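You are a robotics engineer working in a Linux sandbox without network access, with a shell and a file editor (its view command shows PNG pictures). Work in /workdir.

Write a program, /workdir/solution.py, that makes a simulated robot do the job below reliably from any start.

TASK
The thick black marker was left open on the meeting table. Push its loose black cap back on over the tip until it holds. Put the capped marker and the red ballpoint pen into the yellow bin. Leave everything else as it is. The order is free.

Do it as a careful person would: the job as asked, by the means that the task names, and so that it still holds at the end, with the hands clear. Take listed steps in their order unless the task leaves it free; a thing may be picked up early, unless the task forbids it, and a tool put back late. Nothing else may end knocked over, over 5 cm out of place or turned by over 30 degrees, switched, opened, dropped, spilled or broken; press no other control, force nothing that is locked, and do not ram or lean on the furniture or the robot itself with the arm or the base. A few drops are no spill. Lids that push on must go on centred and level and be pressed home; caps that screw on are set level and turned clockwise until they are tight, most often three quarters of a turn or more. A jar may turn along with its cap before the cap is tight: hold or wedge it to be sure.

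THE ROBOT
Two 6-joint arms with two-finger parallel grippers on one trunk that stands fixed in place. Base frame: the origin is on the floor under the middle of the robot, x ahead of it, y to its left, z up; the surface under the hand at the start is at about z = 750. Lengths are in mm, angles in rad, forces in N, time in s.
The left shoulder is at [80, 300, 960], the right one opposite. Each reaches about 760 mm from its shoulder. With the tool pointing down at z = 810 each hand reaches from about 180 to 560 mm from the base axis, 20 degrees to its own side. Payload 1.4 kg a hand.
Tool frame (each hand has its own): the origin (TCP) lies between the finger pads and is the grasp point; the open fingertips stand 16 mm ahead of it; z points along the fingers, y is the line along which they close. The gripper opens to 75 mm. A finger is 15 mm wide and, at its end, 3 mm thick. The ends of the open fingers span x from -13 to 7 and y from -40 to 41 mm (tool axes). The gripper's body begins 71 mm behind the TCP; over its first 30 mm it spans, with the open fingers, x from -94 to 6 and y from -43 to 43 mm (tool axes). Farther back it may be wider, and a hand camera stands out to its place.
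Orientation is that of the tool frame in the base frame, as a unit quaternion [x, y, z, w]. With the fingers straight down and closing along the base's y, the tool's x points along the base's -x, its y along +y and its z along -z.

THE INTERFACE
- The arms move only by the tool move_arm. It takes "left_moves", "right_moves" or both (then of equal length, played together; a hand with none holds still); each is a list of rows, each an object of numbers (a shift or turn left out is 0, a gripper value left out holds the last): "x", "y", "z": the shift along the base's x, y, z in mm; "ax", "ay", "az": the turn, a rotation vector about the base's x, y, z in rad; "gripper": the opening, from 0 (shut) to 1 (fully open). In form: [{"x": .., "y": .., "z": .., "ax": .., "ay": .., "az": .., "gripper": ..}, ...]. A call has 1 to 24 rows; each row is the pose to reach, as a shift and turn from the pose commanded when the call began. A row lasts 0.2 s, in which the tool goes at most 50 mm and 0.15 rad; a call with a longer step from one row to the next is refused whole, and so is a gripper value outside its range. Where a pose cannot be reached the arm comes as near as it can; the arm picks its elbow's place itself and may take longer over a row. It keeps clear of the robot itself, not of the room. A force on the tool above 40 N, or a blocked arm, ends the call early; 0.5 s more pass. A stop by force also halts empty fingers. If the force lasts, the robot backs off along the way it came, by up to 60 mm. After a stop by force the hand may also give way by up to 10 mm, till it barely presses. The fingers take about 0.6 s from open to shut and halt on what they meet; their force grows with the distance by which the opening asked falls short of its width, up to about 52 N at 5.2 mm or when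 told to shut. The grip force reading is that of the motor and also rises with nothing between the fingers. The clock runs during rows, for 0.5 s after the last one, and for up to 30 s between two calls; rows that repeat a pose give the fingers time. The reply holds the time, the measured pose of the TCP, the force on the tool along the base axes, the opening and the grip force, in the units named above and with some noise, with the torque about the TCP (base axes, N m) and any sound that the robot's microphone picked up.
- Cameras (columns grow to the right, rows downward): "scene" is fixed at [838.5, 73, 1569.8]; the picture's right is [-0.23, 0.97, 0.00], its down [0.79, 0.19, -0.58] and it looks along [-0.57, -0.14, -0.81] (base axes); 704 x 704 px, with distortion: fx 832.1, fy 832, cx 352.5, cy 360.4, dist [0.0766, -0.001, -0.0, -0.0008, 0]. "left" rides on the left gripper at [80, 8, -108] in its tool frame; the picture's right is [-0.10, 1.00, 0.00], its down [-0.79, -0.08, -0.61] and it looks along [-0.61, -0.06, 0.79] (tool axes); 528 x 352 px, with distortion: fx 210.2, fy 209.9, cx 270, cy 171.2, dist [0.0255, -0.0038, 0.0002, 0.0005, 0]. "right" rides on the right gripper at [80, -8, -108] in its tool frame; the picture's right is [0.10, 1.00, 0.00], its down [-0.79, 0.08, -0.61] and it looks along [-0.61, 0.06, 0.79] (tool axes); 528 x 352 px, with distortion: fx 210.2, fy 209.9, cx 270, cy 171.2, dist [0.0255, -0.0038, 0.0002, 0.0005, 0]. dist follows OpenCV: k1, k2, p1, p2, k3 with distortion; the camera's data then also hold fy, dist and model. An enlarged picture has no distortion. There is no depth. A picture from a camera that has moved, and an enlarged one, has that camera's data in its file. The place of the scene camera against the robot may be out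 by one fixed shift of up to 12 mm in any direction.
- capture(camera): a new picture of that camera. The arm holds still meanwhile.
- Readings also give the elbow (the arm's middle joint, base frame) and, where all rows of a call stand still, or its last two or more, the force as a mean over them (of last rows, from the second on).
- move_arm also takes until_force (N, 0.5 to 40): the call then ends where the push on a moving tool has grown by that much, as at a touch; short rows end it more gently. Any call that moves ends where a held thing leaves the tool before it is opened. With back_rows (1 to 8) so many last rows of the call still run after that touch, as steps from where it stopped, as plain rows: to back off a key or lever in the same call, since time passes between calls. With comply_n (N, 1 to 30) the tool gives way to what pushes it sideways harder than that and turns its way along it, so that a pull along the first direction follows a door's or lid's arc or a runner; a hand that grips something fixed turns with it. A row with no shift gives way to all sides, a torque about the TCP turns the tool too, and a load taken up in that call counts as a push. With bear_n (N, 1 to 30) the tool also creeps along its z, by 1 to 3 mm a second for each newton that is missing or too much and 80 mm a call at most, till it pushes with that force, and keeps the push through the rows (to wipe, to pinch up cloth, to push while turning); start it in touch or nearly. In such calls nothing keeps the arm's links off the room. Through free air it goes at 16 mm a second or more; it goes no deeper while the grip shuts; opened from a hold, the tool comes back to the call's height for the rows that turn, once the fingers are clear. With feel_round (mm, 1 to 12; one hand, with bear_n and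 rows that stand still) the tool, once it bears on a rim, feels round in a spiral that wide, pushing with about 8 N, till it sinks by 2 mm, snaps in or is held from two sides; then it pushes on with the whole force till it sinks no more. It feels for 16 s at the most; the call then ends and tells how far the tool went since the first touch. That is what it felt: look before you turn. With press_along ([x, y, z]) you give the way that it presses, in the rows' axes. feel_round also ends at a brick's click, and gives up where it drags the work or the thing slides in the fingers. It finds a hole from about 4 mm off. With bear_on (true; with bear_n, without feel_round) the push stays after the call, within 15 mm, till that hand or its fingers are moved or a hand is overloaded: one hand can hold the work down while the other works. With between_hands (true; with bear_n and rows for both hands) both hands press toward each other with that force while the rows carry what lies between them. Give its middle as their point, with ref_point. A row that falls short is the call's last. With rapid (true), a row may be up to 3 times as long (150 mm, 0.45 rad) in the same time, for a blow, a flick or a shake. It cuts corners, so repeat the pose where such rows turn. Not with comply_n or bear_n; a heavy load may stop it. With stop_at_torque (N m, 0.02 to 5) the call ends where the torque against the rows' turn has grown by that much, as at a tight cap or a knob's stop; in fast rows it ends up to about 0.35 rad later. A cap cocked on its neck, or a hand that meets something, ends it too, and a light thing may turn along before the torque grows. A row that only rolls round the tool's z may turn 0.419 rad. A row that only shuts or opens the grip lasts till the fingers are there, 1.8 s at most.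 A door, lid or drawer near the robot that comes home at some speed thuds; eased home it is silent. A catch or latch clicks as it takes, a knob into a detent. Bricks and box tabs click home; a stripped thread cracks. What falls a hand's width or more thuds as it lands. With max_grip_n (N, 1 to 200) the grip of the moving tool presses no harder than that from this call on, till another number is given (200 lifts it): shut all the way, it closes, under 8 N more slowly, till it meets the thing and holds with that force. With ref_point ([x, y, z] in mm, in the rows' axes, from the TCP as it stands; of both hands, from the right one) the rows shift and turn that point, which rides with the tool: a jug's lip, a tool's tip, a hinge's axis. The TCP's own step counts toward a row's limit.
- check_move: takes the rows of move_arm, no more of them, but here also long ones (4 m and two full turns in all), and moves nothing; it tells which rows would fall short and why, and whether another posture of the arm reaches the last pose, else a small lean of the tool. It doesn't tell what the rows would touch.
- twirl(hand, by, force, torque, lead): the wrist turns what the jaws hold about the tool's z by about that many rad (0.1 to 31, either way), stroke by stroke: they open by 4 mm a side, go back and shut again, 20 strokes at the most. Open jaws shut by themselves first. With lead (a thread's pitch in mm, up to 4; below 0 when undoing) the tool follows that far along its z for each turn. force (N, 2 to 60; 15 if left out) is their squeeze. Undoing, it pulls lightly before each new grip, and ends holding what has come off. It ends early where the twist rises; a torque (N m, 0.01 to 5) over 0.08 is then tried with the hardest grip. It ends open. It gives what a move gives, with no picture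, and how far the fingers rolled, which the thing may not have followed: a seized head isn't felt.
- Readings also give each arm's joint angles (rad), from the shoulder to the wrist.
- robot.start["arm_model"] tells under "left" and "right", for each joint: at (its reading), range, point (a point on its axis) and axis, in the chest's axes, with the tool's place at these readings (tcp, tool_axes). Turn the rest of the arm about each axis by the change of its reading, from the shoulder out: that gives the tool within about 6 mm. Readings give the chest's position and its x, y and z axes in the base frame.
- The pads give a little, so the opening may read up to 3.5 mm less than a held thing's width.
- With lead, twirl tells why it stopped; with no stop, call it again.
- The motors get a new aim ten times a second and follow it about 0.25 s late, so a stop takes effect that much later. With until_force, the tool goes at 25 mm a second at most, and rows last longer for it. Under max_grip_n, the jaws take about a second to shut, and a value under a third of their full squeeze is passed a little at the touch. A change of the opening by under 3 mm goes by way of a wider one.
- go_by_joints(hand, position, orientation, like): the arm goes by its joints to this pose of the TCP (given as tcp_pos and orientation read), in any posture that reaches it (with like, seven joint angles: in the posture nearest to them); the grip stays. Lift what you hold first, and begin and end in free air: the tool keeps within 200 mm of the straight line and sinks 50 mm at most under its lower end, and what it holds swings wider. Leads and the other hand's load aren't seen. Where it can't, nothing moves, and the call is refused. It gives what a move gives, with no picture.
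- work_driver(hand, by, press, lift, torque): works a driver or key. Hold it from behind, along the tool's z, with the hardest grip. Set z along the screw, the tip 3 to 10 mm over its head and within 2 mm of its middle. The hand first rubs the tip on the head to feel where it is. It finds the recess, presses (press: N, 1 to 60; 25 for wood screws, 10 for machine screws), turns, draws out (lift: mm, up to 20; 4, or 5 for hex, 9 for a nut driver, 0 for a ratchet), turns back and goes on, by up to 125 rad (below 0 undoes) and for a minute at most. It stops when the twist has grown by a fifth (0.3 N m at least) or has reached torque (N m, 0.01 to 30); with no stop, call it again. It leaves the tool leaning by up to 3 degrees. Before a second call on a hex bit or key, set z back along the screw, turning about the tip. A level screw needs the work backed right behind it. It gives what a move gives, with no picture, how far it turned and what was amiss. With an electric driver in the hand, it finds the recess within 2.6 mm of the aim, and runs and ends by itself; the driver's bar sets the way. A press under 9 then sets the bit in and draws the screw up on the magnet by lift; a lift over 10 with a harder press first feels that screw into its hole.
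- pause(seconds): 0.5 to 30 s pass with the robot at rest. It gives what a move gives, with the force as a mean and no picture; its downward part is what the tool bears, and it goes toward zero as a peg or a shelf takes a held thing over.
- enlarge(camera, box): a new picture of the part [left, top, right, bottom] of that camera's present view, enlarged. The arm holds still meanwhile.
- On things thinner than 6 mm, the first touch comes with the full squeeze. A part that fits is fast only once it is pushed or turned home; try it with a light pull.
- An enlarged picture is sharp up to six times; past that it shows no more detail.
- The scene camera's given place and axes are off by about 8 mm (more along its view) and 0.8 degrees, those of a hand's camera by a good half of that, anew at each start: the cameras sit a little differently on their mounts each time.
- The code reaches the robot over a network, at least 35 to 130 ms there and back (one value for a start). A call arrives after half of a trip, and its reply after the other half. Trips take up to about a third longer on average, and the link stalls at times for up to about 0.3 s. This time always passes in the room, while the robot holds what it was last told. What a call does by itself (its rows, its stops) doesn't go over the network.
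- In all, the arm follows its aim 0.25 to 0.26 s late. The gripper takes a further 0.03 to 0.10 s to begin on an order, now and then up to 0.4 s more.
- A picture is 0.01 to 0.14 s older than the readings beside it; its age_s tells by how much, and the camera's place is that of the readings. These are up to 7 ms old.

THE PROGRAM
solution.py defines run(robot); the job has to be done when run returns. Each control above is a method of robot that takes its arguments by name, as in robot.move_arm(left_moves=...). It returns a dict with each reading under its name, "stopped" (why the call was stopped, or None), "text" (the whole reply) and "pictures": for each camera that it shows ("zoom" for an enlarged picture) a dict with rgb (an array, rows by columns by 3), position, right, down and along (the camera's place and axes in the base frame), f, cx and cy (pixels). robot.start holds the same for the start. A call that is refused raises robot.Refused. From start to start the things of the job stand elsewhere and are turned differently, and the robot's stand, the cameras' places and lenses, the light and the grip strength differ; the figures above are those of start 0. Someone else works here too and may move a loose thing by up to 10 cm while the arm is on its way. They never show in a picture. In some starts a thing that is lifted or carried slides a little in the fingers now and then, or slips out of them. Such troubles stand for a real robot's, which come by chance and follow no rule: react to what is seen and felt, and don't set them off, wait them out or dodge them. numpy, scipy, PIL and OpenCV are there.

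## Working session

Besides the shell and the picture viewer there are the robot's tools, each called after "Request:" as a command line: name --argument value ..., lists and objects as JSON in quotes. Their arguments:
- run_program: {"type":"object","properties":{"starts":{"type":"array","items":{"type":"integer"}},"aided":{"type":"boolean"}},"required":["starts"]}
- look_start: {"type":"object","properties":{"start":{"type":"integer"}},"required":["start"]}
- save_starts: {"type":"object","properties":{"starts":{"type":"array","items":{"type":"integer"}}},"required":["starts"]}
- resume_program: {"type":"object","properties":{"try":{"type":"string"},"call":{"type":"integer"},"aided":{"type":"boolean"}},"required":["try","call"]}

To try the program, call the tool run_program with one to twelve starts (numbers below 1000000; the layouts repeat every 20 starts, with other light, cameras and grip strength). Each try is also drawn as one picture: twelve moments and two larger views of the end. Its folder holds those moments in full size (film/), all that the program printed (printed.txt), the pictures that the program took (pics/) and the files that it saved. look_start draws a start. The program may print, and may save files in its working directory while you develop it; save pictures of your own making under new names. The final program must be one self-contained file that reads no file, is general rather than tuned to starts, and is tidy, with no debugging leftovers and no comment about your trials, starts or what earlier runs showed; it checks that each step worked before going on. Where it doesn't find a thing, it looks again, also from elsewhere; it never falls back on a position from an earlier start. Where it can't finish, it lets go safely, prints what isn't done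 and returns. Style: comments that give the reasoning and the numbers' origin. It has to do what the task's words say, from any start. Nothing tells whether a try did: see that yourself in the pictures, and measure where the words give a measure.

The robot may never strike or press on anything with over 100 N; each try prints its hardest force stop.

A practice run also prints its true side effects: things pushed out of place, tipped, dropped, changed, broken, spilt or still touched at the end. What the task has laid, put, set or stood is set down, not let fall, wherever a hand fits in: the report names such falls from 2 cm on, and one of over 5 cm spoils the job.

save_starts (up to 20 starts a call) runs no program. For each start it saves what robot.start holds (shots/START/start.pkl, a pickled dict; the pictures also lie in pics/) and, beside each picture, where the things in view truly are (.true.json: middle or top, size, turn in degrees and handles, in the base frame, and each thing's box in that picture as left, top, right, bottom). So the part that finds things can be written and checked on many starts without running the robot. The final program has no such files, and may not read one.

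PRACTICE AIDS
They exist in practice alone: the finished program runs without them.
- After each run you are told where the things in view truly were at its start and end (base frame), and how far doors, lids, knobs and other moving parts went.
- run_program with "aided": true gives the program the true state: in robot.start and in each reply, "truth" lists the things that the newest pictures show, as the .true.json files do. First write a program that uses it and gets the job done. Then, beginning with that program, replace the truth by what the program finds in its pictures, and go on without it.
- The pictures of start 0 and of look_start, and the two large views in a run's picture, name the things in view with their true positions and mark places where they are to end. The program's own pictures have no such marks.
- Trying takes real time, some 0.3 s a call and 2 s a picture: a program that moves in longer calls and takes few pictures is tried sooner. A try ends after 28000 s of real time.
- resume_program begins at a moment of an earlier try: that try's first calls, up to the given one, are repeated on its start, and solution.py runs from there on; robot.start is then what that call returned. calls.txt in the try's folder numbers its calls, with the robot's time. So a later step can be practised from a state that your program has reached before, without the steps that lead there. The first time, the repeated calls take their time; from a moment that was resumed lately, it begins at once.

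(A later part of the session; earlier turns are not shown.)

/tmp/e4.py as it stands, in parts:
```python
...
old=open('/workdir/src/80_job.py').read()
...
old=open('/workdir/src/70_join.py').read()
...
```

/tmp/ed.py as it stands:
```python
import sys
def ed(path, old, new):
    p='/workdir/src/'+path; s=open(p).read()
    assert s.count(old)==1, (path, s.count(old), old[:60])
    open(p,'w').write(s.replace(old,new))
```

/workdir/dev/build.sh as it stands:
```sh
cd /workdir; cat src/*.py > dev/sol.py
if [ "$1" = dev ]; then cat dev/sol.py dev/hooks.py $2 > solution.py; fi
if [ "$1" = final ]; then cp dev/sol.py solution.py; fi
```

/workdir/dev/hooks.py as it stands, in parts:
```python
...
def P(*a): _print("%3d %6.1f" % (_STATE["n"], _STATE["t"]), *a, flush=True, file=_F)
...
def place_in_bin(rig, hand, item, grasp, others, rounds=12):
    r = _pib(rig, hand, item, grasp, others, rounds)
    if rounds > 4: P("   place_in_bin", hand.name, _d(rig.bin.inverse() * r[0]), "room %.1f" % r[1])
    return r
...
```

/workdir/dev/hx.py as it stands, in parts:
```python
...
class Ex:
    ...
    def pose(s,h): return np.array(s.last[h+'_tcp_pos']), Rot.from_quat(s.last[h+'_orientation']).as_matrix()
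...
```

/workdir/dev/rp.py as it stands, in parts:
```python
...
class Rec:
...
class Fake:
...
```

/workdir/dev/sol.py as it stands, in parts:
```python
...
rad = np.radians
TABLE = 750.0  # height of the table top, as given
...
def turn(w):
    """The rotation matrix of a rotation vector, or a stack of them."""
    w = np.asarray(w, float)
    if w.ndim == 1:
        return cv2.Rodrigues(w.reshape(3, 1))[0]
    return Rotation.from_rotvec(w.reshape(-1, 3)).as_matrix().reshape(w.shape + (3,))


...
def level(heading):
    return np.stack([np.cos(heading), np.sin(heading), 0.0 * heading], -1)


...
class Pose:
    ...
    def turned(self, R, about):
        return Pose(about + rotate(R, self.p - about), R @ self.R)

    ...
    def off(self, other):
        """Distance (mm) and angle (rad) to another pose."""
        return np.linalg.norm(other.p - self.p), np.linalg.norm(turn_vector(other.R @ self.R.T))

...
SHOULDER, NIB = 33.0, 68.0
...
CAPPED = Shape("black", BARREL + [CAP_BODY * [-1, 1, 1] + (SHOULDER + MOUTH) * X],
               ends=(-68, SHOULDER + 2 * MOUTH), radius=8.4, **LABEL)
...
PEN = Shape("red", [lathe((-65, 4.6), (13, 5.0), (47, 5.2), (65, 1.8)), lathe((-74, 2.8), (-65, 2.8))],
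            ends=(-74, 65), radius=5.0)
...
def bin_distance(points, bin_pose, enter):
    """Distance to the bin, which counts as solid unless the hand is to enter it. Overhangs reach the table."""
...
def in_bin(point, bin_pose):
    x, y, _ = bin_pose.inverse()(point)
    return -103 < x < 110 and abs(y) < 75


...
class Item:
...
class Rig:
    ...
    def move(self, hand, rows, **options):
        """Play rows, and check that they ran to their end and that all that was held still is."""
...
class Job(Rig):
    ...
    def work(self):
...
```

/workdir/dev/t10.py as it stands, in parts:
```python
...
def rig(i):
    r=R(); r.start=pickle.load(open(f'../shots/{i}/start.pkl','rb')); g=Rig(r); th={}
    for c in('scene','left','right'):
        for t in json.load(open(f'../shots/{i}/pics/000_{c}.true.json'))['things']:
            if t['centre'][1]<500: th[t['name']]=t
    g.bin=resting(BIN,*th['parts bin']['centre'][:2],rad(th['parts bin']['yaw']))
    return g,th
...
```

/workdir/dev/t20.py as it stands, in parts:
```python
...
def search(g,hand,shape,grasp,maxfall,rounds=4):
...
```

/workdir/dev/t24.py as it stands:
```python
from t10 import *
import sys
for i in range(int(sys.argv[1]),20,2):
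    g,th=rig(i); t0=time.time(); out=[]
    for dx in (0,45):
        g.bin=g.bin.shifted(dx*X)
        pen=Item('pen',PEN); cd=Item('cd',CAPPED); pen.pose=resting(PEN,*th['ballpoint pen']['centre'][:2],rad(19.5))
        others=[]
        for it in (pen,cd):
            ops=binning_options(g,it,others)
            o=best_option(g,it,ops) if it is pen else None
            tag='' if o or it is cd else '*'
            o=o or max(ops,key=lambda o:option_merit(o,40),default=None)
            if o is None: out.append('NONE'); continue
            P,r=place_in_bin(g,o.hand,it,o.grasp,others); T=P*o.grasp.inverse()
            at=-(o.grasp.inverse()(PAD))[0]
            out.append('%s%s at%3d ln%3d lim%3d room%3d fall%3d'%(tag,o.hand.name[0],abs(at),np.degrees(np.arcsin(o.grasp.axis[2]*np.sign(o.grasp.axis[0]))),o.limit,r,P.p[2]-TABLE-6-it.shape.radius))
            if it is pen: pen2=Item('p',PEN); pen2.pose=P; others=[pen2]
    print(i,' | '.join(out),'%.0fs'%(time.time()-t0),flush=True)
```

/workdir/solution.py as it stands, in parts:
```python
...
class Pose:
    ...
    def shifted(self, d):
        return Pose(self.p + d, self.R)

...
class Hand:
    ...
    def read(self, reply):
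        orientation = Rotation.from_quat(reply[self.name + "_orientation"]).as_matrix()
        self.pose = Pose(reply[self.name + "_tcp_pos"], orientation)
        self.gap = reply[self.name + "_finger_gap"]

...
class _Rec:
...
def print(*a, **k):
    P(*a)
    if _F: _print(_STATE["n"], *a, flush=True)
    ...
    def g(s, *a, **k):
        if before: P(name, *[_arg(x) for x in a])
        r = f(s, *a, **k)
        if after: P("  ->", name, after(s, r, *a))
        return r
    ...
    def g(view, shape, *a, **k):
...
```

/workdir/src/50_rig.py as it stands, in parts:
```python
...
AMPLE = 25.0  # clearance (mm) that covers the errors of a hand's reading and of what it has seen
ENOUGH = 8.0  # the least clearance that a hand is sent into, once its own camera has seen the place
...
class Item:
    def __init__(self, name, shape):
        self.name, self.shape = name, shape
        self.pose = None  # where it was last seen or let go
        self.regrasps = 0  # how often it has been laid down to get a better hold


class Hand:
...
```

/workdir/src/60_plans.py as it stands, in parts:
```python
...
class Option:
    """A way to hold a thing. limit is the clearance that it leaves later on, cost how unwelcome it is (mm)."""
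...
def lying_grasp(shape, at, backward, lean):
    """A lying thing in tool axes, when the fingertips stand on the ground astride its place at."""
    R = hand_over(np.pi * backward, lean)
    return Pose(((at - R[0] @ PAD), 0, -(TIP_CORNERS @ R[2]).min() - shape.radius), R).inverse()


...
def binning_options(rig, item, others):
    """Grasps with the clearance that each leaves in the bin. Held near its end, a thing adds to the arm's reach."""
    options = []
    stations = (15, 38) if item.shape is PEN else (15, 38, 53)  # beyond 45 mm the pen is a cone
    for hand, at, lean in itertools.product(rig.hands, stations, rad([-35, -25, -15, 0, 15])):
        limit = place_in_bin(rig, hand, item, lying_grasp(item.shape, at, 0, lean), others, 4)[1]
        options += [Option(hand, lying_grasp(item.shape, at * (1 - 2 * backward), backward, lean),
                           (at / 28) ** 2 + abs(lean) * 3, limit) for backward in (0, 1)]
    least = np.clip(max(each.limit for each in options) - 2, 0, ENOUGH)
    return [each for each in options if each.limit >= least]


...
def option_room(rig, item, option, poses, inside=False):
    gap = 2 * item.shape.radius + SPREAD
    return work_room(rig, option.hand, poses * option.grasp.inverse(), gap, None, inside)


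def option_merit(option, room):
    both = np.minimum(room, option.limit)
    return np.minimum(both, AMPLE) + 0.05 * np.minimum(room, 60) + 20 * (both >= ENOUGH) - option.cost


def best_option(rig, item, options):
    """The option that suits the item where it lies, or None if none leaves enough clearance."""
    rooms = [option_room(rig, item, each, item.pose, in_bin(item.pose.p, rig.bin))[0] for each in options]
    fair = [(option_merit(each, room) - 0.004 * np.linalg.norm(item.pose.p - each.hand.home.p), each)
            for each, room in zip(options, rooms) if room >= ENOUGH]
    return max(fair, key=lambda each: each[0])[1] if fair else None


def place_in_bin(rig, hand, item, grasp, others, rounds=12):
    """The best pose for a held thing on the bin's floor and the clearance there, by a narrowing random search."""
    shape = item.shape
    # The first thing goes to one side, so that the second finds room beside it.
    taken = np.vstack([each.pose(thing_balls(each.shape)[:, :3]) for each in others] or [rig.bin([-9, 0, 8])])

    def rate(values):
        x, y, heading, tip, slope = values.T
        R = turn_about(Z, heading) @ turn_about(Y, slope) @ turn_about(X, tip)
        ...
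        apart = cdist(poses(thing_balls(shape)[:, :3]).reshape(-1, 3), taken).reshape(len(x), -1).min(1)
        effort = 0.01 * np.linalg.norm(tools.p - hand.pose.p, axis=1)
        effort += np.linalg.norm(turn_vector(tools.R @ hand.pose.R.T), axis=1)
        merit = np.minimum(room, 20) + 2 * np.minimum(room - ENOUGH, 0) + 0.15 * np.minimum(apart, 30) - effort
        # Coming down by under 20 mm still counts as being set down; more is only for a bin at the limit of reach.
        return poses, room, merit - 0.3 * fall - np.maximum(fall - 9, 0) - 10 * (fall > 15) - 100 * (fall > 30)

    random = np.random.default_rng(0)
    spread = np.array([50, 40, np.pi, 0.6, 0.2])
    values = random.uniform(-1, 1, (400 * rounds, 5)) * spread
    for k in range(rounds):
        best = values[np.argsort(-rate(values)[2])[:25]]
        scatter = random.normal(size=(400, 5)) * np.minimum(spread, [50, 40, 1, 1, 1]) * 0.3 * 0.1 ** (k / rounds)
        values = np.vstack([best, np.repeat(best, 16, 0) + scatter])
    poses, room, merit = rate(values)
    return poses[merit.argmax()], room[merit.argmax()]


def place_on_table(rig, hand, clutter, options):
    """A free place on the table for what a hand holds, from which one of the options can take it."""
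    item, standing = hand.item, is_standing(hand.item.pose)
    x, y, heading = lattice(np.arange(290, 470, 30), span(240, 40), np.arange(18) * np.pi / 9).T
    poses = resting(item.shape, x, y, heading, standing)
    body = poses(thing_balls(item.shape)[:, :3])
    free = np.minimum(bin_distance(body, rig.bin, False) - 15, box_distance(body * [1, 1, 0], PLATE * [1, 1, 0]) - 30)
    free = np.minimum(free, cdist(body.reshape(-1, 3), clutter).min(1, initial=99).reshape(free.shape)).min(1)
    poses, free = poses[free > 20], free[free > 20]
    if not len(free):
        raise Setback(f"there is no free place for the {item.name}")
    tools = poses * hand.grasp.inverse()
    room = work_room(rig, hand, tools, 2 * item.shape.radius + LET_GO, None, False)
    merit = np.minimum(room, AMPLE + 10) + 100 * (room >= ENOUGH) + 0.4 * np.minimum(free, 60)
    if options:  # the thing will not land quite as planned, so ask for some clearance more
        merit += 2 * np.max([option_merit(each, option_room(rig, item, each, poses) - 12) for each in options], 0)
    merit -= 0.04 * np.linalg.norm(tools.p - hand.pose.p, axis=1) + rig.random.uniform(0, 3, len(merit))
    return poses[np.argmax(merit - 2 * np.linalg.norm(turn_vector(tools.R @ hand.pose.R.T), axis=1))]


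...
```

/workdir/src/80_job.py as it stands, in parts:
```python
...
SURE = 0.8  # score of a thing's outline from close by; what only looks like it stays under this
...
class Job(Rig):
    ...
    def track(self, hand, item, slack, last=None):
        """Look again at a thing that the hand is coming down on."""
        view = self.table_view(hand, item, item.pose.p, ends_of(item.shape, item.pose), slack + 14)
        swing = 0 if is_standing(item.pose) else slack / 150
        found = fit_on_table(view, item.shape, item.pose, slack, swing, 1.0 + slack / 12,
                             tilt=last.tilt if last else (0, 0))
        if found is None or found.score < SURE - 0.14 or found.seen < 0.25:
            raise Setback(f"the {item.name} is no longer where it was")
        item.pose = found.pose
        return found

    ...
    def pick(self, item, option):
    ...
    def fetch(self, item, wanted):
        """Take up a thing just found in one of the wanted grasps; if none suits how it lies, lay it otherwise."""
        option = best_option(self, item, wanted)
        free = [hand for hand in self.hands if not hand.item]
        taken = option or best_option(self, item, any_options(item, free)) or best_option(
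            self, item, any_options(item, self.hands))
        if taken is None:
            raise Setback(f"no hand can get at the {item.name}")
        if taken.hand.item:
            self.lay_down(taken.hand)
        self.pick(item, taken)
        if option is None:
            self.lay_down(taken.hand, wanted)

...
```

```bash
cd /workdir; awk '$1+0<=38' runs/019_start38/log.txt | cut -c1-190 | tail -60
```

```text
 16   32.7         fit_on_table black (-68, 68.0) 0.93/1.00 [313.0 98.0 751.6] hd-68 el0 v [ 0.1 -0.4 -0.1  0.1  2.6  0.6]
 16   32.7         fit_on_table black (-68, 68.0) 0.94/1.00 [312.6 99.2 751.3] hd-68 el0 v [ 1.  -2.  -4.1  0.2  2.   0.4]
 16   32.7         fit_on_table black (-68, 68.0) 0.38/1.00 [313.0 99.0 751.0] hd113 el0 v [ 0.1  0.5 -0.7  2.2  2.9  0.6]
 16   32.7         fit_on_table black (-68, 68.0) 0.29/1.00 [314.4 103.0 755.9] hd110 el0 v [ 2.8  1.8  0.6 -0.4  0.6 -0.7]
 16   32.7   -> confirm True [312.6 99.2 751.3] hd-68 el0 TRUE [319.0, 102.0, 758.0] yaw -97.0 tilt 90
 16   32.7 pick marker left grasp [-1.1 0.0 9.7] hd180 el28 lim 99
 18   41.3   -> travel left [310.5 102.5 813.6] hd111 lean28 off 2.0
 19   41.3         fit_on_table yellow (0, 0) 0.89/1.00 [499.9 -28.4 757.8] hd7 el-1 v [ 1.5  1.  -1.8  0.  -0.1  0.2]
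 20   41.3         fit_on_table black (-68, 68.0) 0.82/0.68 [327.1 101.2 750.5] hd-68 el0 v [14.5  2.  -0.8  0.6  0.8  0.4]
 20   41.3   -> track 0.82 [327.1 101.2 750.5] hd-68 el0 TRUE [319.0, 102.0, 758.0] yaw -97.0 tilt 90
 22   43.5         fit_on_table black (-68, 68.0) 0.63/1.00 [325.5 106.0 754.0] hd-68 el0 v [-1.6  4.8  3.5  0.1  2.7  1.3]
 22   43.5 Setback: the marker is no longer where it was.
 22   43.5 recover
 23   44.9 put_cap_on
 23   44.9 find marker
 24   44.9         spot black (-68, 68.0) 0.79/0.64 [326.7 103.2 751.8] hd-67 el0 v [-3.2 -5.  -6.6 -1.7  1.5  0.5]
 24   44.9         fit_on_table black (-68, 68.0) 0.83/0.63 [326.6 102.5 750.6] hd-67 el0 v [-0.1 -0.7 -1.2  0.1  1.1  0.1]
 24   44.9         fit_on_table black (-68, 68.0) 0.82/0.64 [326.8 102.4 749.9] hd-67 el0 v [-0.3  1.2 -0.6  0.6  0.7  0.1]
 24   44.9         fit_on_table black (-68, 68.0) 0.46/0.75 [323.4 108.9 749.1] hd112 el0 v [-3.3  5.7 -2.7  0.1  2.2  1. ]
 24   44.9         fit_on_table black (-68, 68.0) 0.48/0.75 [323.5 108.6 747.2] hd112 el0 v [-3.6  7.4 -3.3  0.9  1.4  0.7]
 24   44.9   -> confirm True [326.6 102.5 750.6] hd-67 el0 TRUE [319.0, 102.0, 758.0] yaw -97.0 tilt 90
 24   44.9 pick marker left grasp [-1.1 0.0 9.7] hd180 el28 lim 99
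 25   46.4   -> travel left [325.3 106.6 811.4] hd112 lean27 off 2.6
 26   46.4         fit_on_table yellow (0, 0) 0.89/1.00 [499.9 -28.5 757.8] hd7 el-1 v [ 1.6  1.  -1.8  0.1 -0.1  0.2]
 27   46.4         fit_on_table black (-68, 68.0) 0.81/0.70 [326.4 101.0 748.7] hd-67 el0 v [-0.2 -1.5 -1.9 -0.   0.2 -0. ]
 27   46.4   -> track 0.81 [326.4 101.0 748.7] hd-67 el0 TRUE [319.0, 102.0, 758.0] yaw -97.0 tilt 90
 29   48.8         fit_on_table black (-68, 68.0) 0.57/1.00 [324.8 102.6 753.0] hd-68 el0 v [-1.6  1.6  4.3 -0.7  2.3  1.3]
 29   48.8 Setback: the marker is no longer where it was.
 29   48.8 recover
 30   50.2 put_cap_on
 30   50.2 find marker
 31   50.2         spot black (-68, 68.0) 0.80/0.63 [326.1 102.4 751.3] hd-68 el0 v [-0.3 -2.3 -7.1 -2.   1.5  0.4]
 31   50.2         spot black (-68, 68.0) 0.48/0.65 [318.3 119.5 756.1] hd110 el0 v [-4.8 -6.3 -2.3  2.9  1.7  0.8]
 31   50.2         fit_on_table black (-68, 68.0) 0.85/0.64 [326.0 101.7 750.2] hd-68 el0 v [-0.1 -0.7 -1.   0.   1.3  0.1]
 31   50.2         fit_on_table black (-68, 68.0) 0.46/0.67 [319.0 117.7 755.9] hd110 el0 v [ 0.7 -1.8 -0.2 -0.   2.4  1.1]
 31   50.2         fit_on_table black (-68, 68.0) 0.84/0.63 [326.4 101.6 749.5] hd-67 el0 v [-0.   0.6  0.8 -0.3  0.8  0.2]
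 31   50.2         fit_on_table black (-68, 68.0) 0.45/0.74 [322.8 108.5 748.7] hd112 el0 v [-3.3  6.2 -2.6  0.4  2.2  0.8]
 31   50.2         fit_on_table black (-68, 68.0) 0.49/0.50 [319.7 116.2 757.9] hd-67 el0 v [ 1.4 -3.3  1.8  1.9  1.   0.5]
 31   50.2         fit_on_table black (-68, 68.0) 0.46/0.75 [323.1 107.8 746.1] hd112 el0 v [-3.3  6.8 -2.6  0.4  1.1  0.5]
 31   50.2   -> confirm True [326.0 101.7 750.2] hd-68 el0 TRUE [319.0, 102.0, 758.0] yaw -97.0 tilt 90
 31   50.2 pick marker left grasp [-1.1 0.0 9.7] hd180 el28 lim 99
 32   52.4   -> travel left [322.6 107.5 812.1] hd112 lean27 off 1.9
 33   52.4         fit_on_table yellow (0, 0) 0.89/1.00 [499.8 -28.2 757.8] hd7 el-1 v [ 1.5  1.2 -1.8  0.  -0.1  0.2]
 34   52.4         fit_on_table black (-68, 68.0) 0.82/0.72 [325.8 100.7 749.3] hd-67 el0 v [-0.2 -1.  -1.   0.1  0.7 -0.1]
 34   52.4   -> track 0.82 [325.8 100.7 749.3] hd-67 el0 TRUE [319.0, 102.0, 758.0] yaw -97.0 tilt 90
 36   54.8         fit_on_table black (-68, 68.0) 0.57/1.00 [325.1 103.0 753.0] hd-68 el0 v [-0.7  2.3  3.8 -0.3  2.3  1.4]
 36   54.8 Setback: the marker is no longer where it was.
 36   54.8 recover
 37   56.2 put_cap_on
 37   56.2 find marker
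 38   56.2         spot black (-68, 68.0) 0.80/0.60 [326.2 102.1 751.9] hd-68 el0 v [-3.7 -2.6 -6.5 -2.1  1.9  0.6]
 38   56.2         spot black (-68, 68.0) 0.46/0.62 [317.2 121.2 758.4] hd110 el0 v [-5.9 -4.6  0.   2.6  0.2  0.1]
 38   56.2         fit_on_table black (-68, 68.0) 0.85/0.60 [326.2 101.5 751.1] hd-68 el0 v [ 0.  -0.6 -0.8  0.   1.8  0.5]
 38   56.2         fit_on_table black (-68, 68.0) 0.40/0.60 [316.7 122.6 757.4] hd110 el0 v [-0.5  1.5 -1.1  0.2  0.9  0.4]
 38   56.2         fit_on_table black (-68, 68.0) 0.84/0.61 [326.1 101.1 749.5] hd-67 el0 v [ 0.3  0.3  0.2 -0.   0.7 -0. ]
 38   56.2         fit_on_table black (-68, 68.0) 0.43/0.72 [322.9 107.9 749.9] hd112 el0 v [-3.3  5.8 -2.   0.2  2.7  1.1]
 38   56.2         fit_on_table black (-68, 68.0) 0.55/0.42 [317.9 120.0 759.0] hd-66 el0 v [ 0.6 -1.2  0.5  2.4 -0.1 -0. ]
 38   56.2         fit_on_table black (-68, 68.0) 0.46/0.71 [322.8 107.8 746.6] hd112 el0 v [-3.   7.1 -2.7  0.7  1.1  0.4]
 38   56.2   -> confirm True [326.2 101.5 751.1] hd-68 el0 TRUE [319.0, 102.0, 758.0] yaw -97.0 tilt 90
 38   56.2 pick marker left grasp [-1.1 0.0 9.7] hd180 el28 lim 99
```

```bash
cd /workdir/dev && python3 rp.py 019_start38 15 16 17 18 19 20 21 22 29 36 w=640 cols=2 > /dev/null; ls -la ../pics/a.png
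```

```text
-rw-r--r-- 1 agent agent 2220780 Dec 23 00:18 ../pics/a.png
```

View /workdir/pics/a.png

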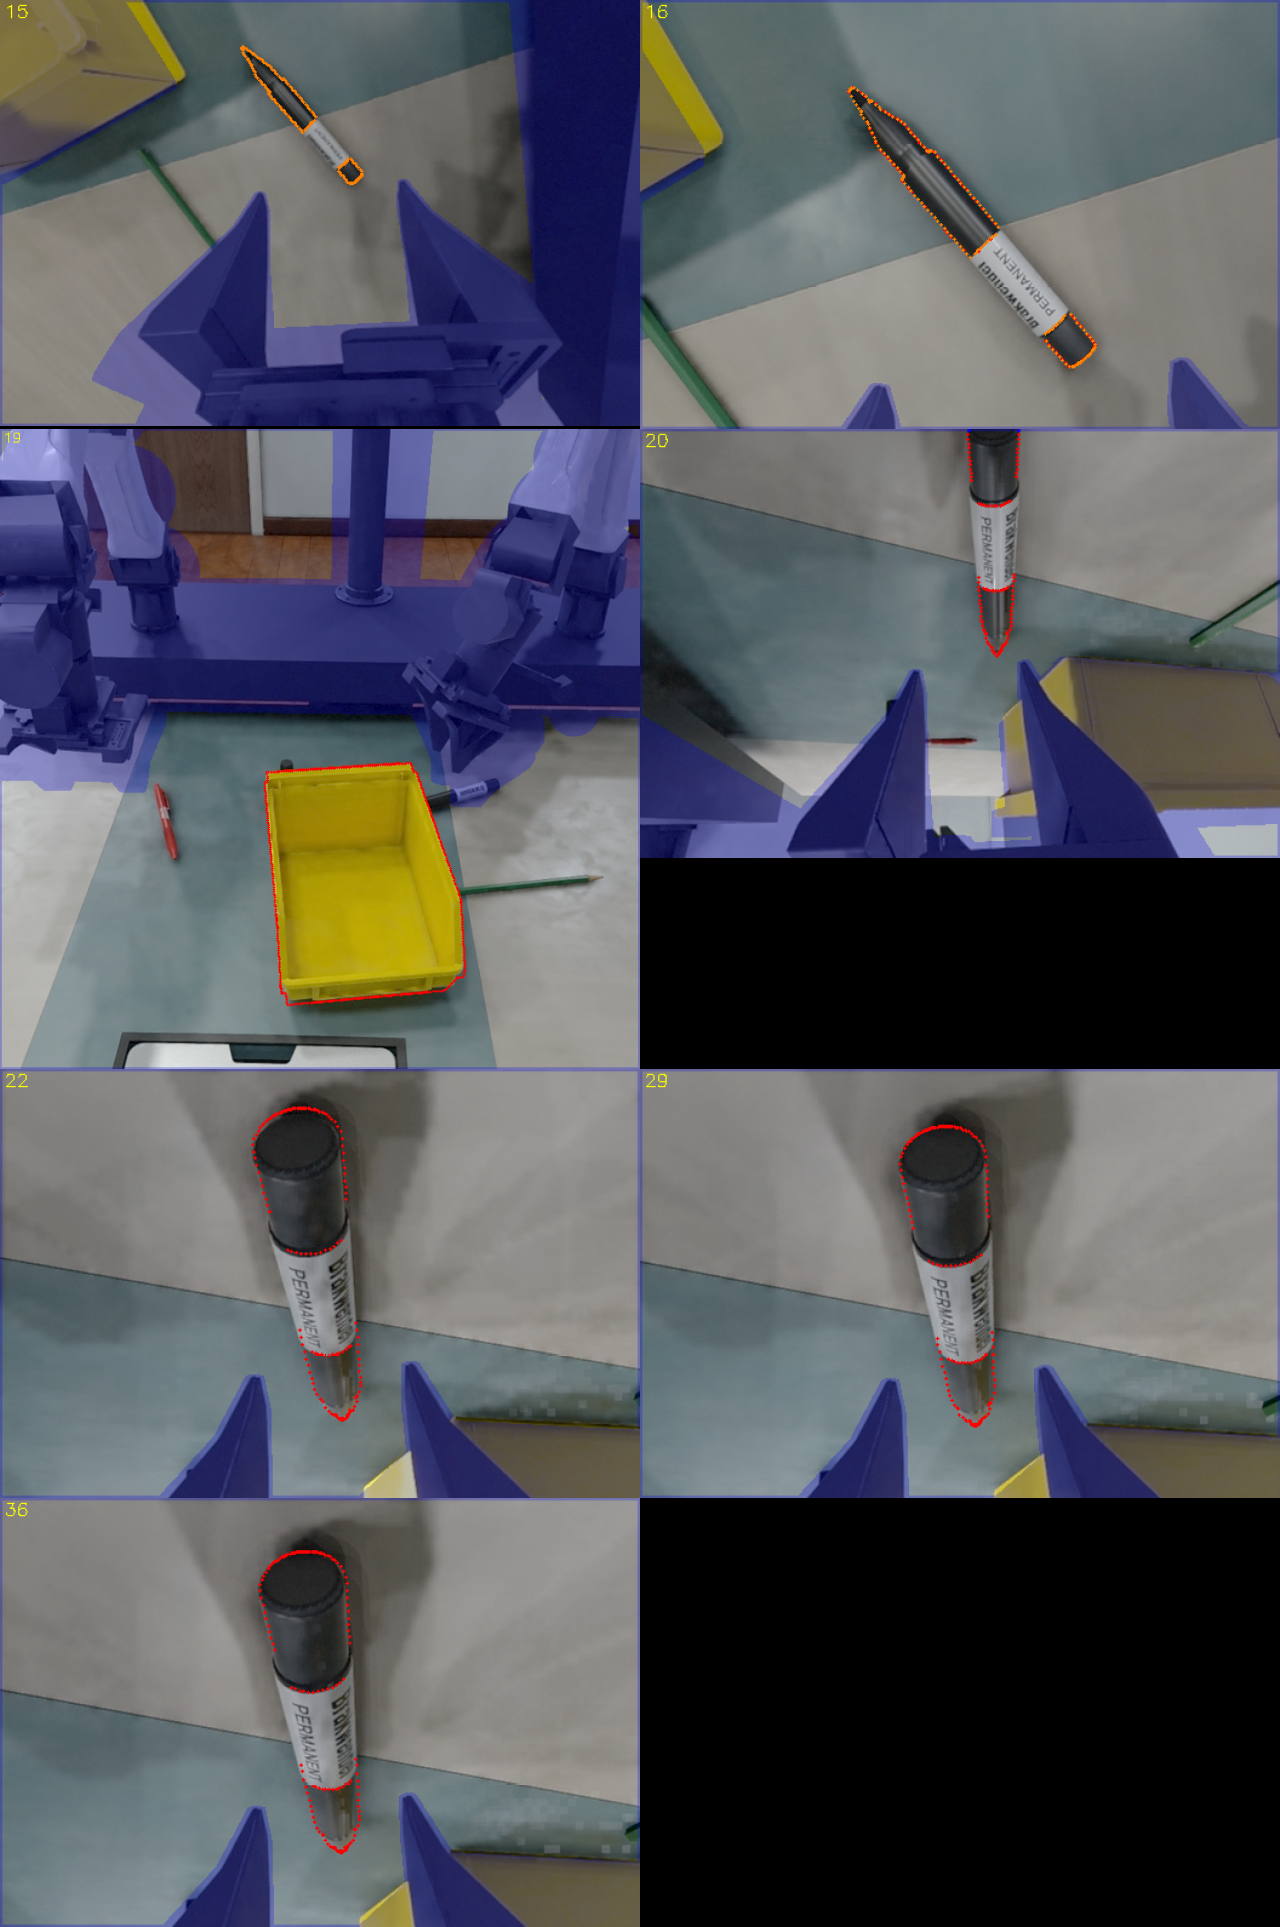

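```bash
cd /workdir/dev && cat > t41.py <<'EOF'
"""true and false track scores"""
import sys,glob,os,io,contextlib; sys.path.insert(0,'/workdir/dev')
from rp import *
runs=sorted(sum([glob.glob(f'/workdir/runs/{p}*') for p in sys.argv[2:]],[]))[int(sys.argv[1])::2]
for d in runs:
    rec=Rec(os.path.basename(d)); g={'__name__':'sol','_REPLAY':True}
    exec(compile(open(d+'/solution.py').read(),'sol','exec'),g); out=[]
    Job=g['Job']; old=Job.track; tv=Job.table_view; last={}
    def table_view(s,*a,**k):
        last['v']=tv(s,*a,**k); return last['v']
    Job.table_view=table_view
    def track(s,hand,item,slack,lastfit=None):
        guess=item.pose
        try: return old(s,hand,item,slack,lastfit)
        finally:
            v=last['v']; st=g['is_standing'](guess); sw=0 if st else slack/150
            f=lambda p:g['fit_on_table'](v,item.shape,p,slack,sw,1+slack/12,tilt=lastfit.tilt if lastfit else (0,0))
            t=f(guess); side=hand.pose.R[:,1]*[1,1,0]
            c=t.pose if t else guess
            fs=[f(c.shifted(side*k*(slack+22))) for k in (-1,1)]
            sight=g['unit'](guess.p-v.position)
            out.append('%s %s%s sl%d cos%.2f true %.2f/%.2f false %s'%(d[-11:],item.name,'C' if item.shape is g['CAPPED'] else '',slack,abs(sight@guess.axis),t.score if t else 0,t.seen if t else 0,' '.join('%.2f/%.2f'%(x.score,x.seen) if x else '0/0' for x in fs)))
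    Job.track=track
    with contextlib.redirect_stdout(io.StringIO()): g['run'](Fake(rec,210))
    print('\n'.join(out),flush=True)
EOF
(timeout 560 python3 t41.py 0 018 > /tmp/b0.txt 2>&1 & timeout 560 python3 t41.py 1 018 > /tmp/b1.txt 2>&1; wait); cat /tmp/b0.txt /tmp/b1.txt > /tmp/b.txt; wc -l /tmp/b.txt; python3 - <<'EOF'
import numpy as np, collections
G=collections.defaultdict(list)
for l in open('/tmp/b.txt'):
    w=l.split()
    if len(w)<9: print(l); continue
    t=[float(x) for x in w[5].split('/')]; fs=[[float(x) for x in y.split('/')] for y in w[7:9]]
    G[w[1],w[2]].append((float(w[3][3:]),t[0],max([f[0] for f in fs if f[1]>0.25] or [0])))
for k,v in sorted(G.items()):
    a=np.array(v); print(k,len(a),'true',np.percentile(a[:,1],[0,10,50]).round(2),'false',np.percentile(a[:,2],[50,90,100]).round(2))
    if 'marker' in k[0]: print('    ',[(c,t) for c,t,f in sorted(v)][-12:])
EOF
```

```text
142 /tmp/b.txt
('cap', 'sl10') 12 true [0.87 0.88 0.95] false [0.23 0.25 0.25]
('cap', 'sl35') 12 true [0.85 0.88 0.95] false [0.66 0.97 0.98]
('cap', 'sl6') 12 true [0.83 0.86 0.94] false [0.32 0.36 0.36]
('marker', 'sl10') 24 true [0.72 0.82 0.91] false [0.09 0.18 0.21]
     [(0.5, 0.81), (0.5, 0.85), (0.5, 0.91), (0.51, 0.73), (0.51, 0.85), (0.51, 0.9), (0.52, 0.85), (0.53, 0.86), (0.53, 0.86), (0.54, 0.83), (0.55, 0.87), (0.69, 0.72)]
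('marker', 'sl35') 24 true [0.75 0.84 0.92] false [0.5  0.55 0.61]
     [(0.42, 0.91), (0.43, 0.86), (0.43, 0.87), (0.44, 0.83), (0.44, 0.85), (0.44, 0.92), (0.45, 0.84), (0.46, 0.84), (0.46, 0.86), (0.46, 0.88), (0.47, 0.85), (0.61, 0.75)]
('markerC', 'sl10') 17 true [0.6  0.64 0.8 ] false [0.21 0.28 0.31]
     [(0.78, 0.8), (0.78, 0.89), (0.79, 0.87), (0.82, 0.78), (0.85, 0.81), (0.86, 0.67), (0.87, 0.85), (0.88, 0.76), (0.89, 0.71), (0.9, 0.8), (0.92, 0.6), (0.93, 0.6)]
('markerC', 'sl35') 17 true [0.71 0.77 0.86] false [0.8 0.9 0.9]
     [(0.71, 0.9), (0.71, 0.94), (0.71, 0.94), (0.75, 0.87), (0.78, 0.82), (0.78, 0.9), (0.81, 0.86), (0.82, 0.82), (0.82, 0.82), (0.83, 0.86), (0.85, 0.72), (0.88, 0.71)]
('pen', 'sl10') 12 true [0.82 0.85 0.88] false [0. 0. 0.]
('pen', 'sl35') 12 true [0.78 0.86 0.88] false [0.88 0.9  0.91]
```

```bash
cd /workdir && cat > /tmp/e2.py <<'EOF'
import sys; sys.path.insert(0,'/tmp')
from ed import ed
ed('80_job.py','''        if found is None or found.score < SURE - 0.14 or found.seen < 0.25:
''','''        # Seen end-on, shiny plastic scores as little as 0.55; bare table scores the more, the wider the search.
        if found is None or found.score < 0.4 + slack / 135 or found.seen < 0.25:
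''')
ed('80_job.py','''        self.pick(item, taken)
''','''        item.failed.append(taken)  # till it has worked
        self.pick(item, taken)
        item.failed.pop()
''')
ed('50_rig.py','''        self.regrasps = 0  # how often it has been laid down to get a better hold
''','''        self.regrasps = 0  # how often it has been laid down to get a better hold
        self.failed = []  # the ways in which taking it up has not worked
''')
ed('60_plans.py','''def option_merit(option, room):
    both = np.minimum(room, option.limit)
    return np.minimum(both, AMPLE) + 0.05 * np.minimum(room, 60) + 20 * (both >= ENOUGH) - option.cost
''','''def option_merit(item, option, room):
    both = np.minimum(room, option.limit)
    likeness = sum(max(1 - 2 * each.grasp.off(option.grasp)[1], 0) for each in item.failed if each.hand is option.hand)
    return (np.minimum(both, AMPLE) + 0.05 * np.minimum(room, 60) + 20 * (both >= ENOUGH)
            - option.cost - 10 * likeness)
''')
ed('60_plans.py','''(option_merit(each, room) - 0.004''','''(option_merit(item, each, room) - 0.004''')
ed('60_plans.py','''        merit += 2 * np.max([option_merit(each, option_room(rig, item, each, poses) - 12) for each in options], 0)
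''','''        merit += 2 * np.max([option_merit(item, each, option_room(rig, item, each, poses) - 12) for each in options], 0)
''')
ed('60_plans.py','''    stations = (15, 38) if item.shape is PEN else (15, 38, 53)  # beyond 45 mm the pen is a cone
    for hand, at, lean in itertools.product(rig.hands, stations, rad([-35, -25, -15, 0, 15])):
        limit = place_in_bin(rig, hand, item, lying_grasp(item.shape, at, 0, lean), others, 4)[1]
        options += [Option(hand, lying_grasp(item.shape, at * (1 - 2 * backward), backward, lean),
                           (at / 28) ** 2 + abs(lean) * 3, limit) for backward in (0, 1)]
''','''    stations = (15, 38) if item.shape is PEN else (15, 33, 48)  # beyond 45 mm the pen is a cone
    for hand, at, lean in itertools.product(rig.hands, stations, rad([-35, -25, -15, 0, 15])):
        grasps = [lying_grasp(item.shape, -at, 1, lean)]
        if item.shape is PEN or at < SHOULDER - 10:  # squeezed by its clip, the cap can roll out of the pads
            grasps.append(lying_grasp(item.shape, at, 0, lean))
        limit = place_in_bin(rig, hand, item, grasps[0], others, 4)[1]
        options += [Option(hand, grasp, (at / 28) ** 2 + abs(lean) * 3, limit) for grasp in grasps]
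''')
EOF
python3 /tmp/e2.py && bash dev/build.sh && cd dev && sed -i 's/option_merit(o,40)/option_merit(it,o,40)/' t24.py && (python3 t24.py 0 > /tmp/a0.txt & python3 t24.py 1 > /tmp/a1.txt; wait; sort -n /tmp/a0.txt /tmp/a1.txt); cat t10.py | head -30
```

```text
0 r at 14 ln-35 lim 20 room 20 fall  4 | r at 14 ln-25 lim 19 room 19 fall  4 | r at 38 ln-35 lim 17 room 17 fall  3 | r at 48 ln-35 lim 17 room 17 fall  3 21s
1 r at 38 ln-25 lim 11 room 11 fall  9 | r at 33 ln  0 lim  8 room  8 fall  8 | r at 38 ln-35 lim  5 room  6 fall 14 | r at 33 ln 14 lim  2 room  3 fall  6 17s
2 r at 15 ln-14 lim 19 room 20 fall  8 | r at 33 ln  0 lim 18 room 19 fall  4 | r at 15 ln  0 lim 13 room 15 fall  4 | r at 33 ln-14 lim 14 room 11 fall  5 25s
3 r at 38 ln-25 lim 12 room 11 fall  9 | r at 33 ln-14 lim  8 room  7 fall  1 | r at 38 ln-35 lim  7 room  8 fall 11 | r at 33 ln-35 lim  7 room  5 fall 14 19s
4 r at 37 ln-14 lim 20 room 20 fall  2 | r at 15 ln-14 lim 19 room 18 fall  2 | r at 15 ln-14 lim 13 room 13 fall  6 | r at 48 ln-35 lim 17 room 18 fall  6 24s
5 r at 37 ln-14 lim 15 room 15 fall  9 | r at 15 ln  0 lim 11 room 13 fall  4 | r at 15 ln 14 lim  2 room 22 fall  2 | r at 48 ln-14 lim  5 room  6 fall  6 24s
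6 r at 38 ln  0 lim 16 room 16 fall  4 | l at 48 ln-35 lim 19 room 19 fall  5 | r at 15 ln-14 lim  8 room  7 fall 11 | l at 48 ln-35 lim 13 room 13 fall  4 26s
7 r at 37 ln-14 lim 15 room 16 fall  9 | l at 48 ln  0 lim 14 room 14 fall  4 | r at 38 ln-35 lim 11 room 11 fall 13 | r at 48 ln-14 lim 11 room 11 fall  4 26s
8 r at 15 ln-14 lim 16 room 16 fall  4 | r at 33 ln-14 lim 17 room 18 fall  9 | r at 14 ln-25 lim  6 room  7 fall 11 | r at 48 ln-14 lim  8 room  8 fall  9 18s
9 r at 14 ln-25 lim 20 room 20 fall  2 | r at 15 ln  0 lim 19 room 19 fall  8 | r at 14 ln-25 lim 20 room 20 fall  2 | r at 14 ln-25 lim 20 room 19 fall  0 27s
10 r at 38 ln-25 lim 12 room 12 fall  8 | r at 48 ln  0 lim 13 room 14 fall  5 | r at 38 ln-25 lim  8 room  8 fall  8 | r at 48 ln-14 lim  8 room 10 fall  5 20s
11 r at 37 ln-14 lim 20 room 16 fall  9 | r at 48 ln  0 lim 17 room 17 fall  4 | r at 37 ln-14 lim 12 room 13 fall  7 | r at 48 ln  0 lim 12 room 11 fall  8 25s
12 r at 15 ln-14 lim 19 room 19 fall 13 | r at 33 ln  0 lim 17 room 15 fall  2 | r at 37 ln-14 lim 14 room 15 fall  8 | r at 15 ln  0 lim  9 room 11 fall  4 24s
13 r at 15 ln-14 lim 20 room 20 fall  2 | r at 15 ln-14 lim 19 room 19 fall  2 | r at 15 ln-14 lim 15 room 16 fall  5 | r at 15 ln 14 lim 15 room 16 fall  4 23s
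14 r at 37 ln-14 lim 16 room 17 fall  9 | r at 48 ln  0 lim 16 room 16 fall  9 | r at 38 ln-25 lim 12 room 11 fall  8 | r at 47 ln-25 lim 13 room 11 fall  8 25s
15 r at 37 ln-14 lim 13 room 16 fall  8 | r at 48 ln  0 lim 15 room 16 fall  9 | r at 37 ln-14 lim 10 room 10 fall  3 | r at 47 ln-25 lim 12 room 12 fall  7 24s
16 r at 14 ln-25 lim 20 room 20 fall  2 | r at 15 ln  0 lim 18 room 19 fall  7 | r at 14 ln-25 lim 12 room 13 fall  5 | r at 33 ln-35 lim 14 room 14 fall  4 25s
17 r at 15 ln-14 lim 21 room 19 fall  2 | l at 15 ln  0 lim 20 room 20 fall  6 | r at 15 ln-14 lim 19 room 19 fall  8 | l at 15 ln-14 lim 19 room 19 fall  2 30s
18 r at 37 ln-14 lim 16 room 16 fall  8 | r at 48 ln  0 lim 15 room 15 fall  8 | r at 37 ln-14 lim  9 room 10 fall  4 | r at 33 ln-25 lim  9 room  9 fall  8 24s
19 r at 15 ln-14 lim 20 room 20 fall  2 | r at 15 ln-14 lim 19 room 19 fall  3 | r at 14 ln-25 lim 19 room 19 fall  3 | r at 14 ln-35 lim 18 room 19 fall  4 25s
from dv import *
import time
class R: pass
def rig(i):
    r=R(); r.start=pickle.load(open(f'../shots/{i}/start.pkl','rb')); g=Rig(r); th={}
    for c in('scene','left','right'):
        for t in json.load(open(f'../shots/{i}/pics/000_{c}.true.json'))['things']:
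            if t['centre'][1]<500: th[t['name']]=t
    g.bin=resting(BIN,*th['parts bin']['centre'][:2],rad(th['parts bin']['yaw']))
    return g,th
if __name__=='__main__':
  none=(np.zeros((0,3)),np.zeros(0))
  for i in range(20):
    g,th=rig(i); m=th['permanent marker']['centre']; c=th['marker cap']['centre']; out=[]
    for h in g.hands:
        for lean in (15,20,25):
            Rm=hand_over(rad(-66),rad(lean)); T=Pose(np.array(m)+15*level(rad(-66))+Z*10,Rm)
            out.append('%4d/%4d'%(g.room(h,T,45,low=True,other=none),100*h.arm.solve(T)[1]))
        out.append('|')
    for h in g.hands:
        for lean in (0,-15,-25):
            hs=rad(np.arange(145,216,5.)); T=Pose(np.array(c)+Z*13,hand_over(hs,rad(lean)+0*hs)); r=g.room(h,T,45,low=True,other=none)
            out.append('%3d@%3d'%(r.max(),np.degrees(hs[r.argmax()])))
        out.append('|')
    print(i,m[:2],' '.join(out))
```

```bash
cd /workdir && cat > /tmp/e3.py <<'EOF'
import sys; sys.path.insert(0,'/tmp')
from ed import ed
ed('60_plans.py','''        values = np.vstack([best, np.repeat(best, 16, 0) + scatter])
''','''        values = np.clip(np.vstack([best, np.repeat(best, 16, 0) + scatter]), -bounds, bounds)
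''')
ed('60_plans.py','''    spread = np.array([50, 40, np.pi, 0.6, 0.2])
''','''    spread, bounds = np.array([50, 40, np.pi, 0.6, 0.2]), np.array([80, 62, np.inf, 0.9, 0.4])  # within the walls
''')
EOF
python3 /tmp/e3.py && bash dev/build.sh && cd dev && cat > t42.py <<'EOF'
from t10 import *
import sys
for i,dx in [(int(sys.argv[1]),0),(int(sys.argv[2]),45)]:
    g,th=rig(i); g.bin=g.bin.shifted(dx*X); cd=Item('cd',CAPPED)
    for hand in g.hands:
        for at in (-15,-33,-45,-57,53):
            out=[]
            for lean in (-42,-35,-25,-15,0,15):
                G=lying_grasp(CAPPED,at,at<0,rad(lean))
                a=place_in_bin(g,hand,cd,G,[],4)[1]; P,b=place_in_bin(g,hand,cd,G,[],12)
                out.append('%3d/%3d f%2d'%(a,b,P.p[2]-TABLE-14.4))
            print(i,hand.name[0],'%3d'%at,' | '.join(out),flush=True)
EOF
(python3 t42.py 1 5 > /tmp/a0.txt & python3 t42.py 3 8 > /tmp/a1.txt; wait; cat /tmp/a0.txt /tmp/a1.txt)
```

```text
1 l -15   2/  5 f14 |   1/  5 f14 |   3/  4 f14 |  -2/  0 f 6 |   0/  1 f 8 |  -2/  1 f10
1 l -33   5/  5 f14 |   5/  5 f14 |   0/  6 f12 |   3/  4 f 7 |   1/  2 f 8 |   1/  1 f 6
1 l -45   5/  7 f14 |   5/  7 f12 |   5/  7 f10 |   5/  6 f 5 |   3/  4 f 9 |   0/  2 f 7
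1 l -57   3/  6 f14 |   8/  7 f11 |   5/  8 f 9 |   4/  6 f 6 |   1/  3 f 8 |  -1/  0 f 8
1 l  53   6/  7 f14 |   5/  8 f13 |   6/  7 f10 |   6/  7 f 5 |   2/  3 f 8 |   0/  2 f 9
1 r -15   4/  8 f17 |   5/  5 f14 |   5/  5 f10 |   2/  2 f 6 |   2/  2 f 4 |   1/  3 f 4
1 r -33   5/  5 f14 |   7/  8 f12 |   8/  9 f 8 |   7/  9 f 5 |   6/  8 f 8 |   6/  6 f 4
1 r -45   5/  8 f14 |   9/ 10 f12 |   9/  9 f 6 |   9/  9 f 3 |   8/  8 f 7 |   6/  6 f 4
1 r -57   3/  6 f14 |   7/  7 f10 |   9/ 11 f 8 |  11/ 11 f 3 |   7/  8 f 6 |   3/  4 f 4
1 r  53   6/  8 f14 |   8/ 10 f11 |  10/ 10 f 6 |   9/  9 f 4 |   7/  8 f 6 |   5/  6 f 4
5 l -15  -3/ -2 f 8 |  -5/ -4 f10 |  -5/ -5 f 7 |  -5/ -5 f 9 |  -6/ -6 f 8 |  -6/ -6 f 9
5 l -33  -3/ -3 f 7 |  -3/ -2 f 9 |  -3/ -2 f 9 |  -5/ -4 f 8 |  -7/ -5 f 8 |  -7/ -6 f 8
5 l -45  -1/ -1 f 4 |  -1/ -1 f 7 |  -3/ -1 f 9 |  -4/ -4 f 8 |  -5/ -4 f 9 |  -6/ -6 f 9
5 l -57  -1/ -1 f 4 |  -1/ -1 f 8 |  -2/ -1 f 5 |  -3/ -1 f 8 |  -6/ -5 f 9 |  -6/ -6 f 9
5 l  53  -1/ -1 f 3 |  -1/ -1 f 7 |  -1/ -1 f 3 |  -1/ -1 f 6 |  -5/ -1 f 9 |  -7/ -6 f 9
5 r -15  -2/  1 f14 |  -2/  1 f13 |  -3/  5 f14 |   0/  2 f 8 |   0/  2 f 7 |   1/  3 f 6
5 r -33   4/  5 f14 |   3/  4 f13 |   0/  6 f 9 |   3/  4 f 8 |   0/  2 f10 |   1/  2 f 6
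5 r -45  -1/ -1 f 3 |  -2/  5 f14 |  -2/  7 f10 |   4/  6 f 8 |   1/  3 f 9 |   2/  1 f 6
5 r -57  -1/  4 f12 |  -1/ -1 f 6 |  -1/  7 f10 |   4/  6 f 7 |   1/  3 f 9 |   0/  1 f 8
5 r  53  -1/ -1 f 3 |   4/ -1 f 8 |  -2/  7 f10 |   5/  6 f 7 |   1/  2 f10 |  -1/  2 f 8
3 l -15  -5/ -4 f 8 |  -4/ -4 f 8 |  -5/ -5 f 7 |  -5/ -4 f 9 |  -8/ -5 f 9 |  -6/ -6 f 8
3 l -33  -3/ -3 f 7 |  -4/ -4 f 4 |  -6/ -4 f 5 |  -5/ -5 f 9 |  -7/ -4 f 9 |  -6/ -6 f 8
3 l -45  -2/ -1 f 4 |  -2/ -1 f 9 |  -5/ -3 f 9 |  -5/ -4 f10 |  -6/ -4 f 9 |  -6/ -7 f 5
3 l -57  -1/ -1 f 4 |  -3/ -1 f 6 |  -3/ -3 f 2 |  -5/ -5 f 9 |  -6/ -5 f 9 |  -8/ -6 f 9
3 l  53  -1/ -1 f 3 |  -1/ -1 f 6 |  -1/ -1 f 3 |  -3/ -3 f 9 |  -6/ -4 f 9 |  -7/ -7 f 9
3 r -15  11/  8 f17 |   5/  5 f14 |   6/  8 f13 |   4/  4 f 8 |   3/  4 f 9 |   2/  2 f 4
3 r -33   5/  5 f14 |   7/  8 f12 |   9/  9 f 8 |   9/ 10 f 5 |   9/  9 f 6 |   6/  6 f 3
3 r -45   6/  8 f14 |  10/  9 f10 |  12/ 13 f 8 |   9/ 11 f 5 |   9/ 11 f 7 |   6/  6 f 3
3 r -57   5/  6 f14 |   8/  8 f11 |  10/ 11 f 9 |  12/ 13 f 3 |  10/ 11 f 7 |   3/  3 f 3
3 r  53   6/  6 f14 |  10/ 10 f11 |  12/ 13 f 8 |  10/ 10 f 2 |  10/ 10 f 6 |   5/  6 f 3
8 l -15  -2/ -2 f 8 |  -4/ -3 f 9 |  -4/ -5 f 7 |  -5/ -5 f 9 |  -7/ -6 f 7 |  -6/ -6 f 9
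8 l -33  -3/ -2 f 9 |  -2/ -2 f 9 |  -3/ -2 f 9 |  -4/ -3 f 5 |  -6/ -4 f 8 |  -7/ -6 f 9
8 l -45  -1/ -1 f 4 |  -1/ -1 f 7 |  -3/ -3 f 4 |  -4/ -3 f 7 |  -7/ -4 f 9 |  -8/ -6 f 8
8 l -57  -1/ -1 f 5 |  -3/ -1 f 4 |  -2/ -1 f 5 |  -2/ -1 f 8 |  -6/ -4 f 8 |  -9/ -4 f 9
8 l  53  -1/ -1 f 4 |  -1/ -1 f 8 |  -1/ -1 f 3 |  -1/ -1 f 8 |  -4/ -1 f 8 |  -8/ -4 f 8
8 r -15   4/  6 f 9 |   5/  6 f10 |   6/  6 f 8 |   6/  6 f 9 |   4/  5 f10 |   3/  4 f 6
8 r -33   5/  8 f 9 |   5/  6 f 8 |   6/  7 f10 |   6/  7 f 9 |   4/  4 f 8 |   2/  4 f 6
8 r -45   6/  8 f 8 |   8/  9 f 8 |   8/  8 f 9 |   8/  8 f 9 |   3/  4 f 6 |   3/  4 f 6
8 r -57   7/  7 f 7 |   8/  9 f 8 |   7/  9 f 9 |   7/  8 f 8 |   2/  4 f 6 |   3/  3 f 6
8 r  53   4/  8 f 8 |   6/  9 f 8 |   7/  8 f 7 |   5/  8 f 9 |   4/  4 f 6 |   3/  4 f 6
```

```bash
cd /workdir && cat > /tmp/e4.py <<'EOF'
import sys; sys.path.insert(0,'/tmp')
from ed import ed
ed('60_plans.py','(15, 38) if item.shape is PEN else (15, 33, 48)','(15, 38) if item.shape is PEN else (15, 35, 52)')
ed('60_plans.py','item, grasps[0], others, 4)[1]','item, grasps[0], others, 6)[1]')
ed('60_plans.py','rounds=12):','rounds=14):')
ed('60_plans.py','''    return (np.minimum(both, AMPLE) + 0.05 * np.minimum(room, 60) + 20 * (both >= ENOUGH)
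            - option.cost - 10 * likeness)
''','''    # Where there is little clearance, each mm of it counts double.
    return (np.minimum(both, AMPLE) + np.minimum(both, 14) + 0.05 * np.minimum(room, 60) + 20 * (both >= ENOUGH)
            - option.cost - 10 * likeness)
''')
EOF
python3 /tmp/e4.py && sed -i 's/if rounds > 4: P/if rounds > 6: P/; s/others, rounds=12)/others, rounds=14)/' dev/hooks.py && cat > dev/e6.py <<'EOF'
def _experiment(robot):
    job = Job(robot)
    rnd = np.random.default_rng(int(abs(robot.start["pictures"]["scene"]["position"][0]) * 10) + _SEED)
    kinds = ["pen", "marker", "cap", "capped"]
    kind = lambda item: "capped" if item.shape is CAPPED else item.name
    moved = set(rnd.choice(kinds, 2, replace=False)); drops = {k: int(rnd.integers(0, 2)) for k in ["cap", rnd.choice(["pen", "marker", "capped"])]}
    print("FAULTS moved", moved, "drops", drops)
    find, check = job.find, job.check_grasp
    def find2(item):
        find(item)
        if kind(item) in moved and not in_bin(item.pose.p, job.bin):
            moved.discard(kind(item))
            for _ in range(50):
                d = level(np.array(rnd.uniform(0, 6.28))) * rnd.uniform(40, 100)
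                if bin_distance(item.pose.p + d, job.bin, False) > 70 and (item.pose.p + d)[0] > 270: break
            item.pose = item.pose.turned(turn(rnd.uniform(-.4, .4) * Z), item.pose.p).shifted(d)
            print("INJECT move", item.name, d.round())
    def check2(hand):
        k = kind(hand.item)
        if k in drops:
            drops[k] -= 1
            if drops[k] < 0:
                del drops[k]; print("INJECT drop", k, hand.pose.p.round())
                robot.move_arm(**{hand.name + "_moves": [{"gripper": 0.45}] * 3})
                job.move(hand, [{"gripper": 0.0}] * 3)
        return check(hand)
    job.find, job.check_grasp = find2, check2
    job.work()
_MAX = 520; _SEED = 0
EOF
bash dev/build.sh dev dev/e6.py
```

```text
(no output)
```

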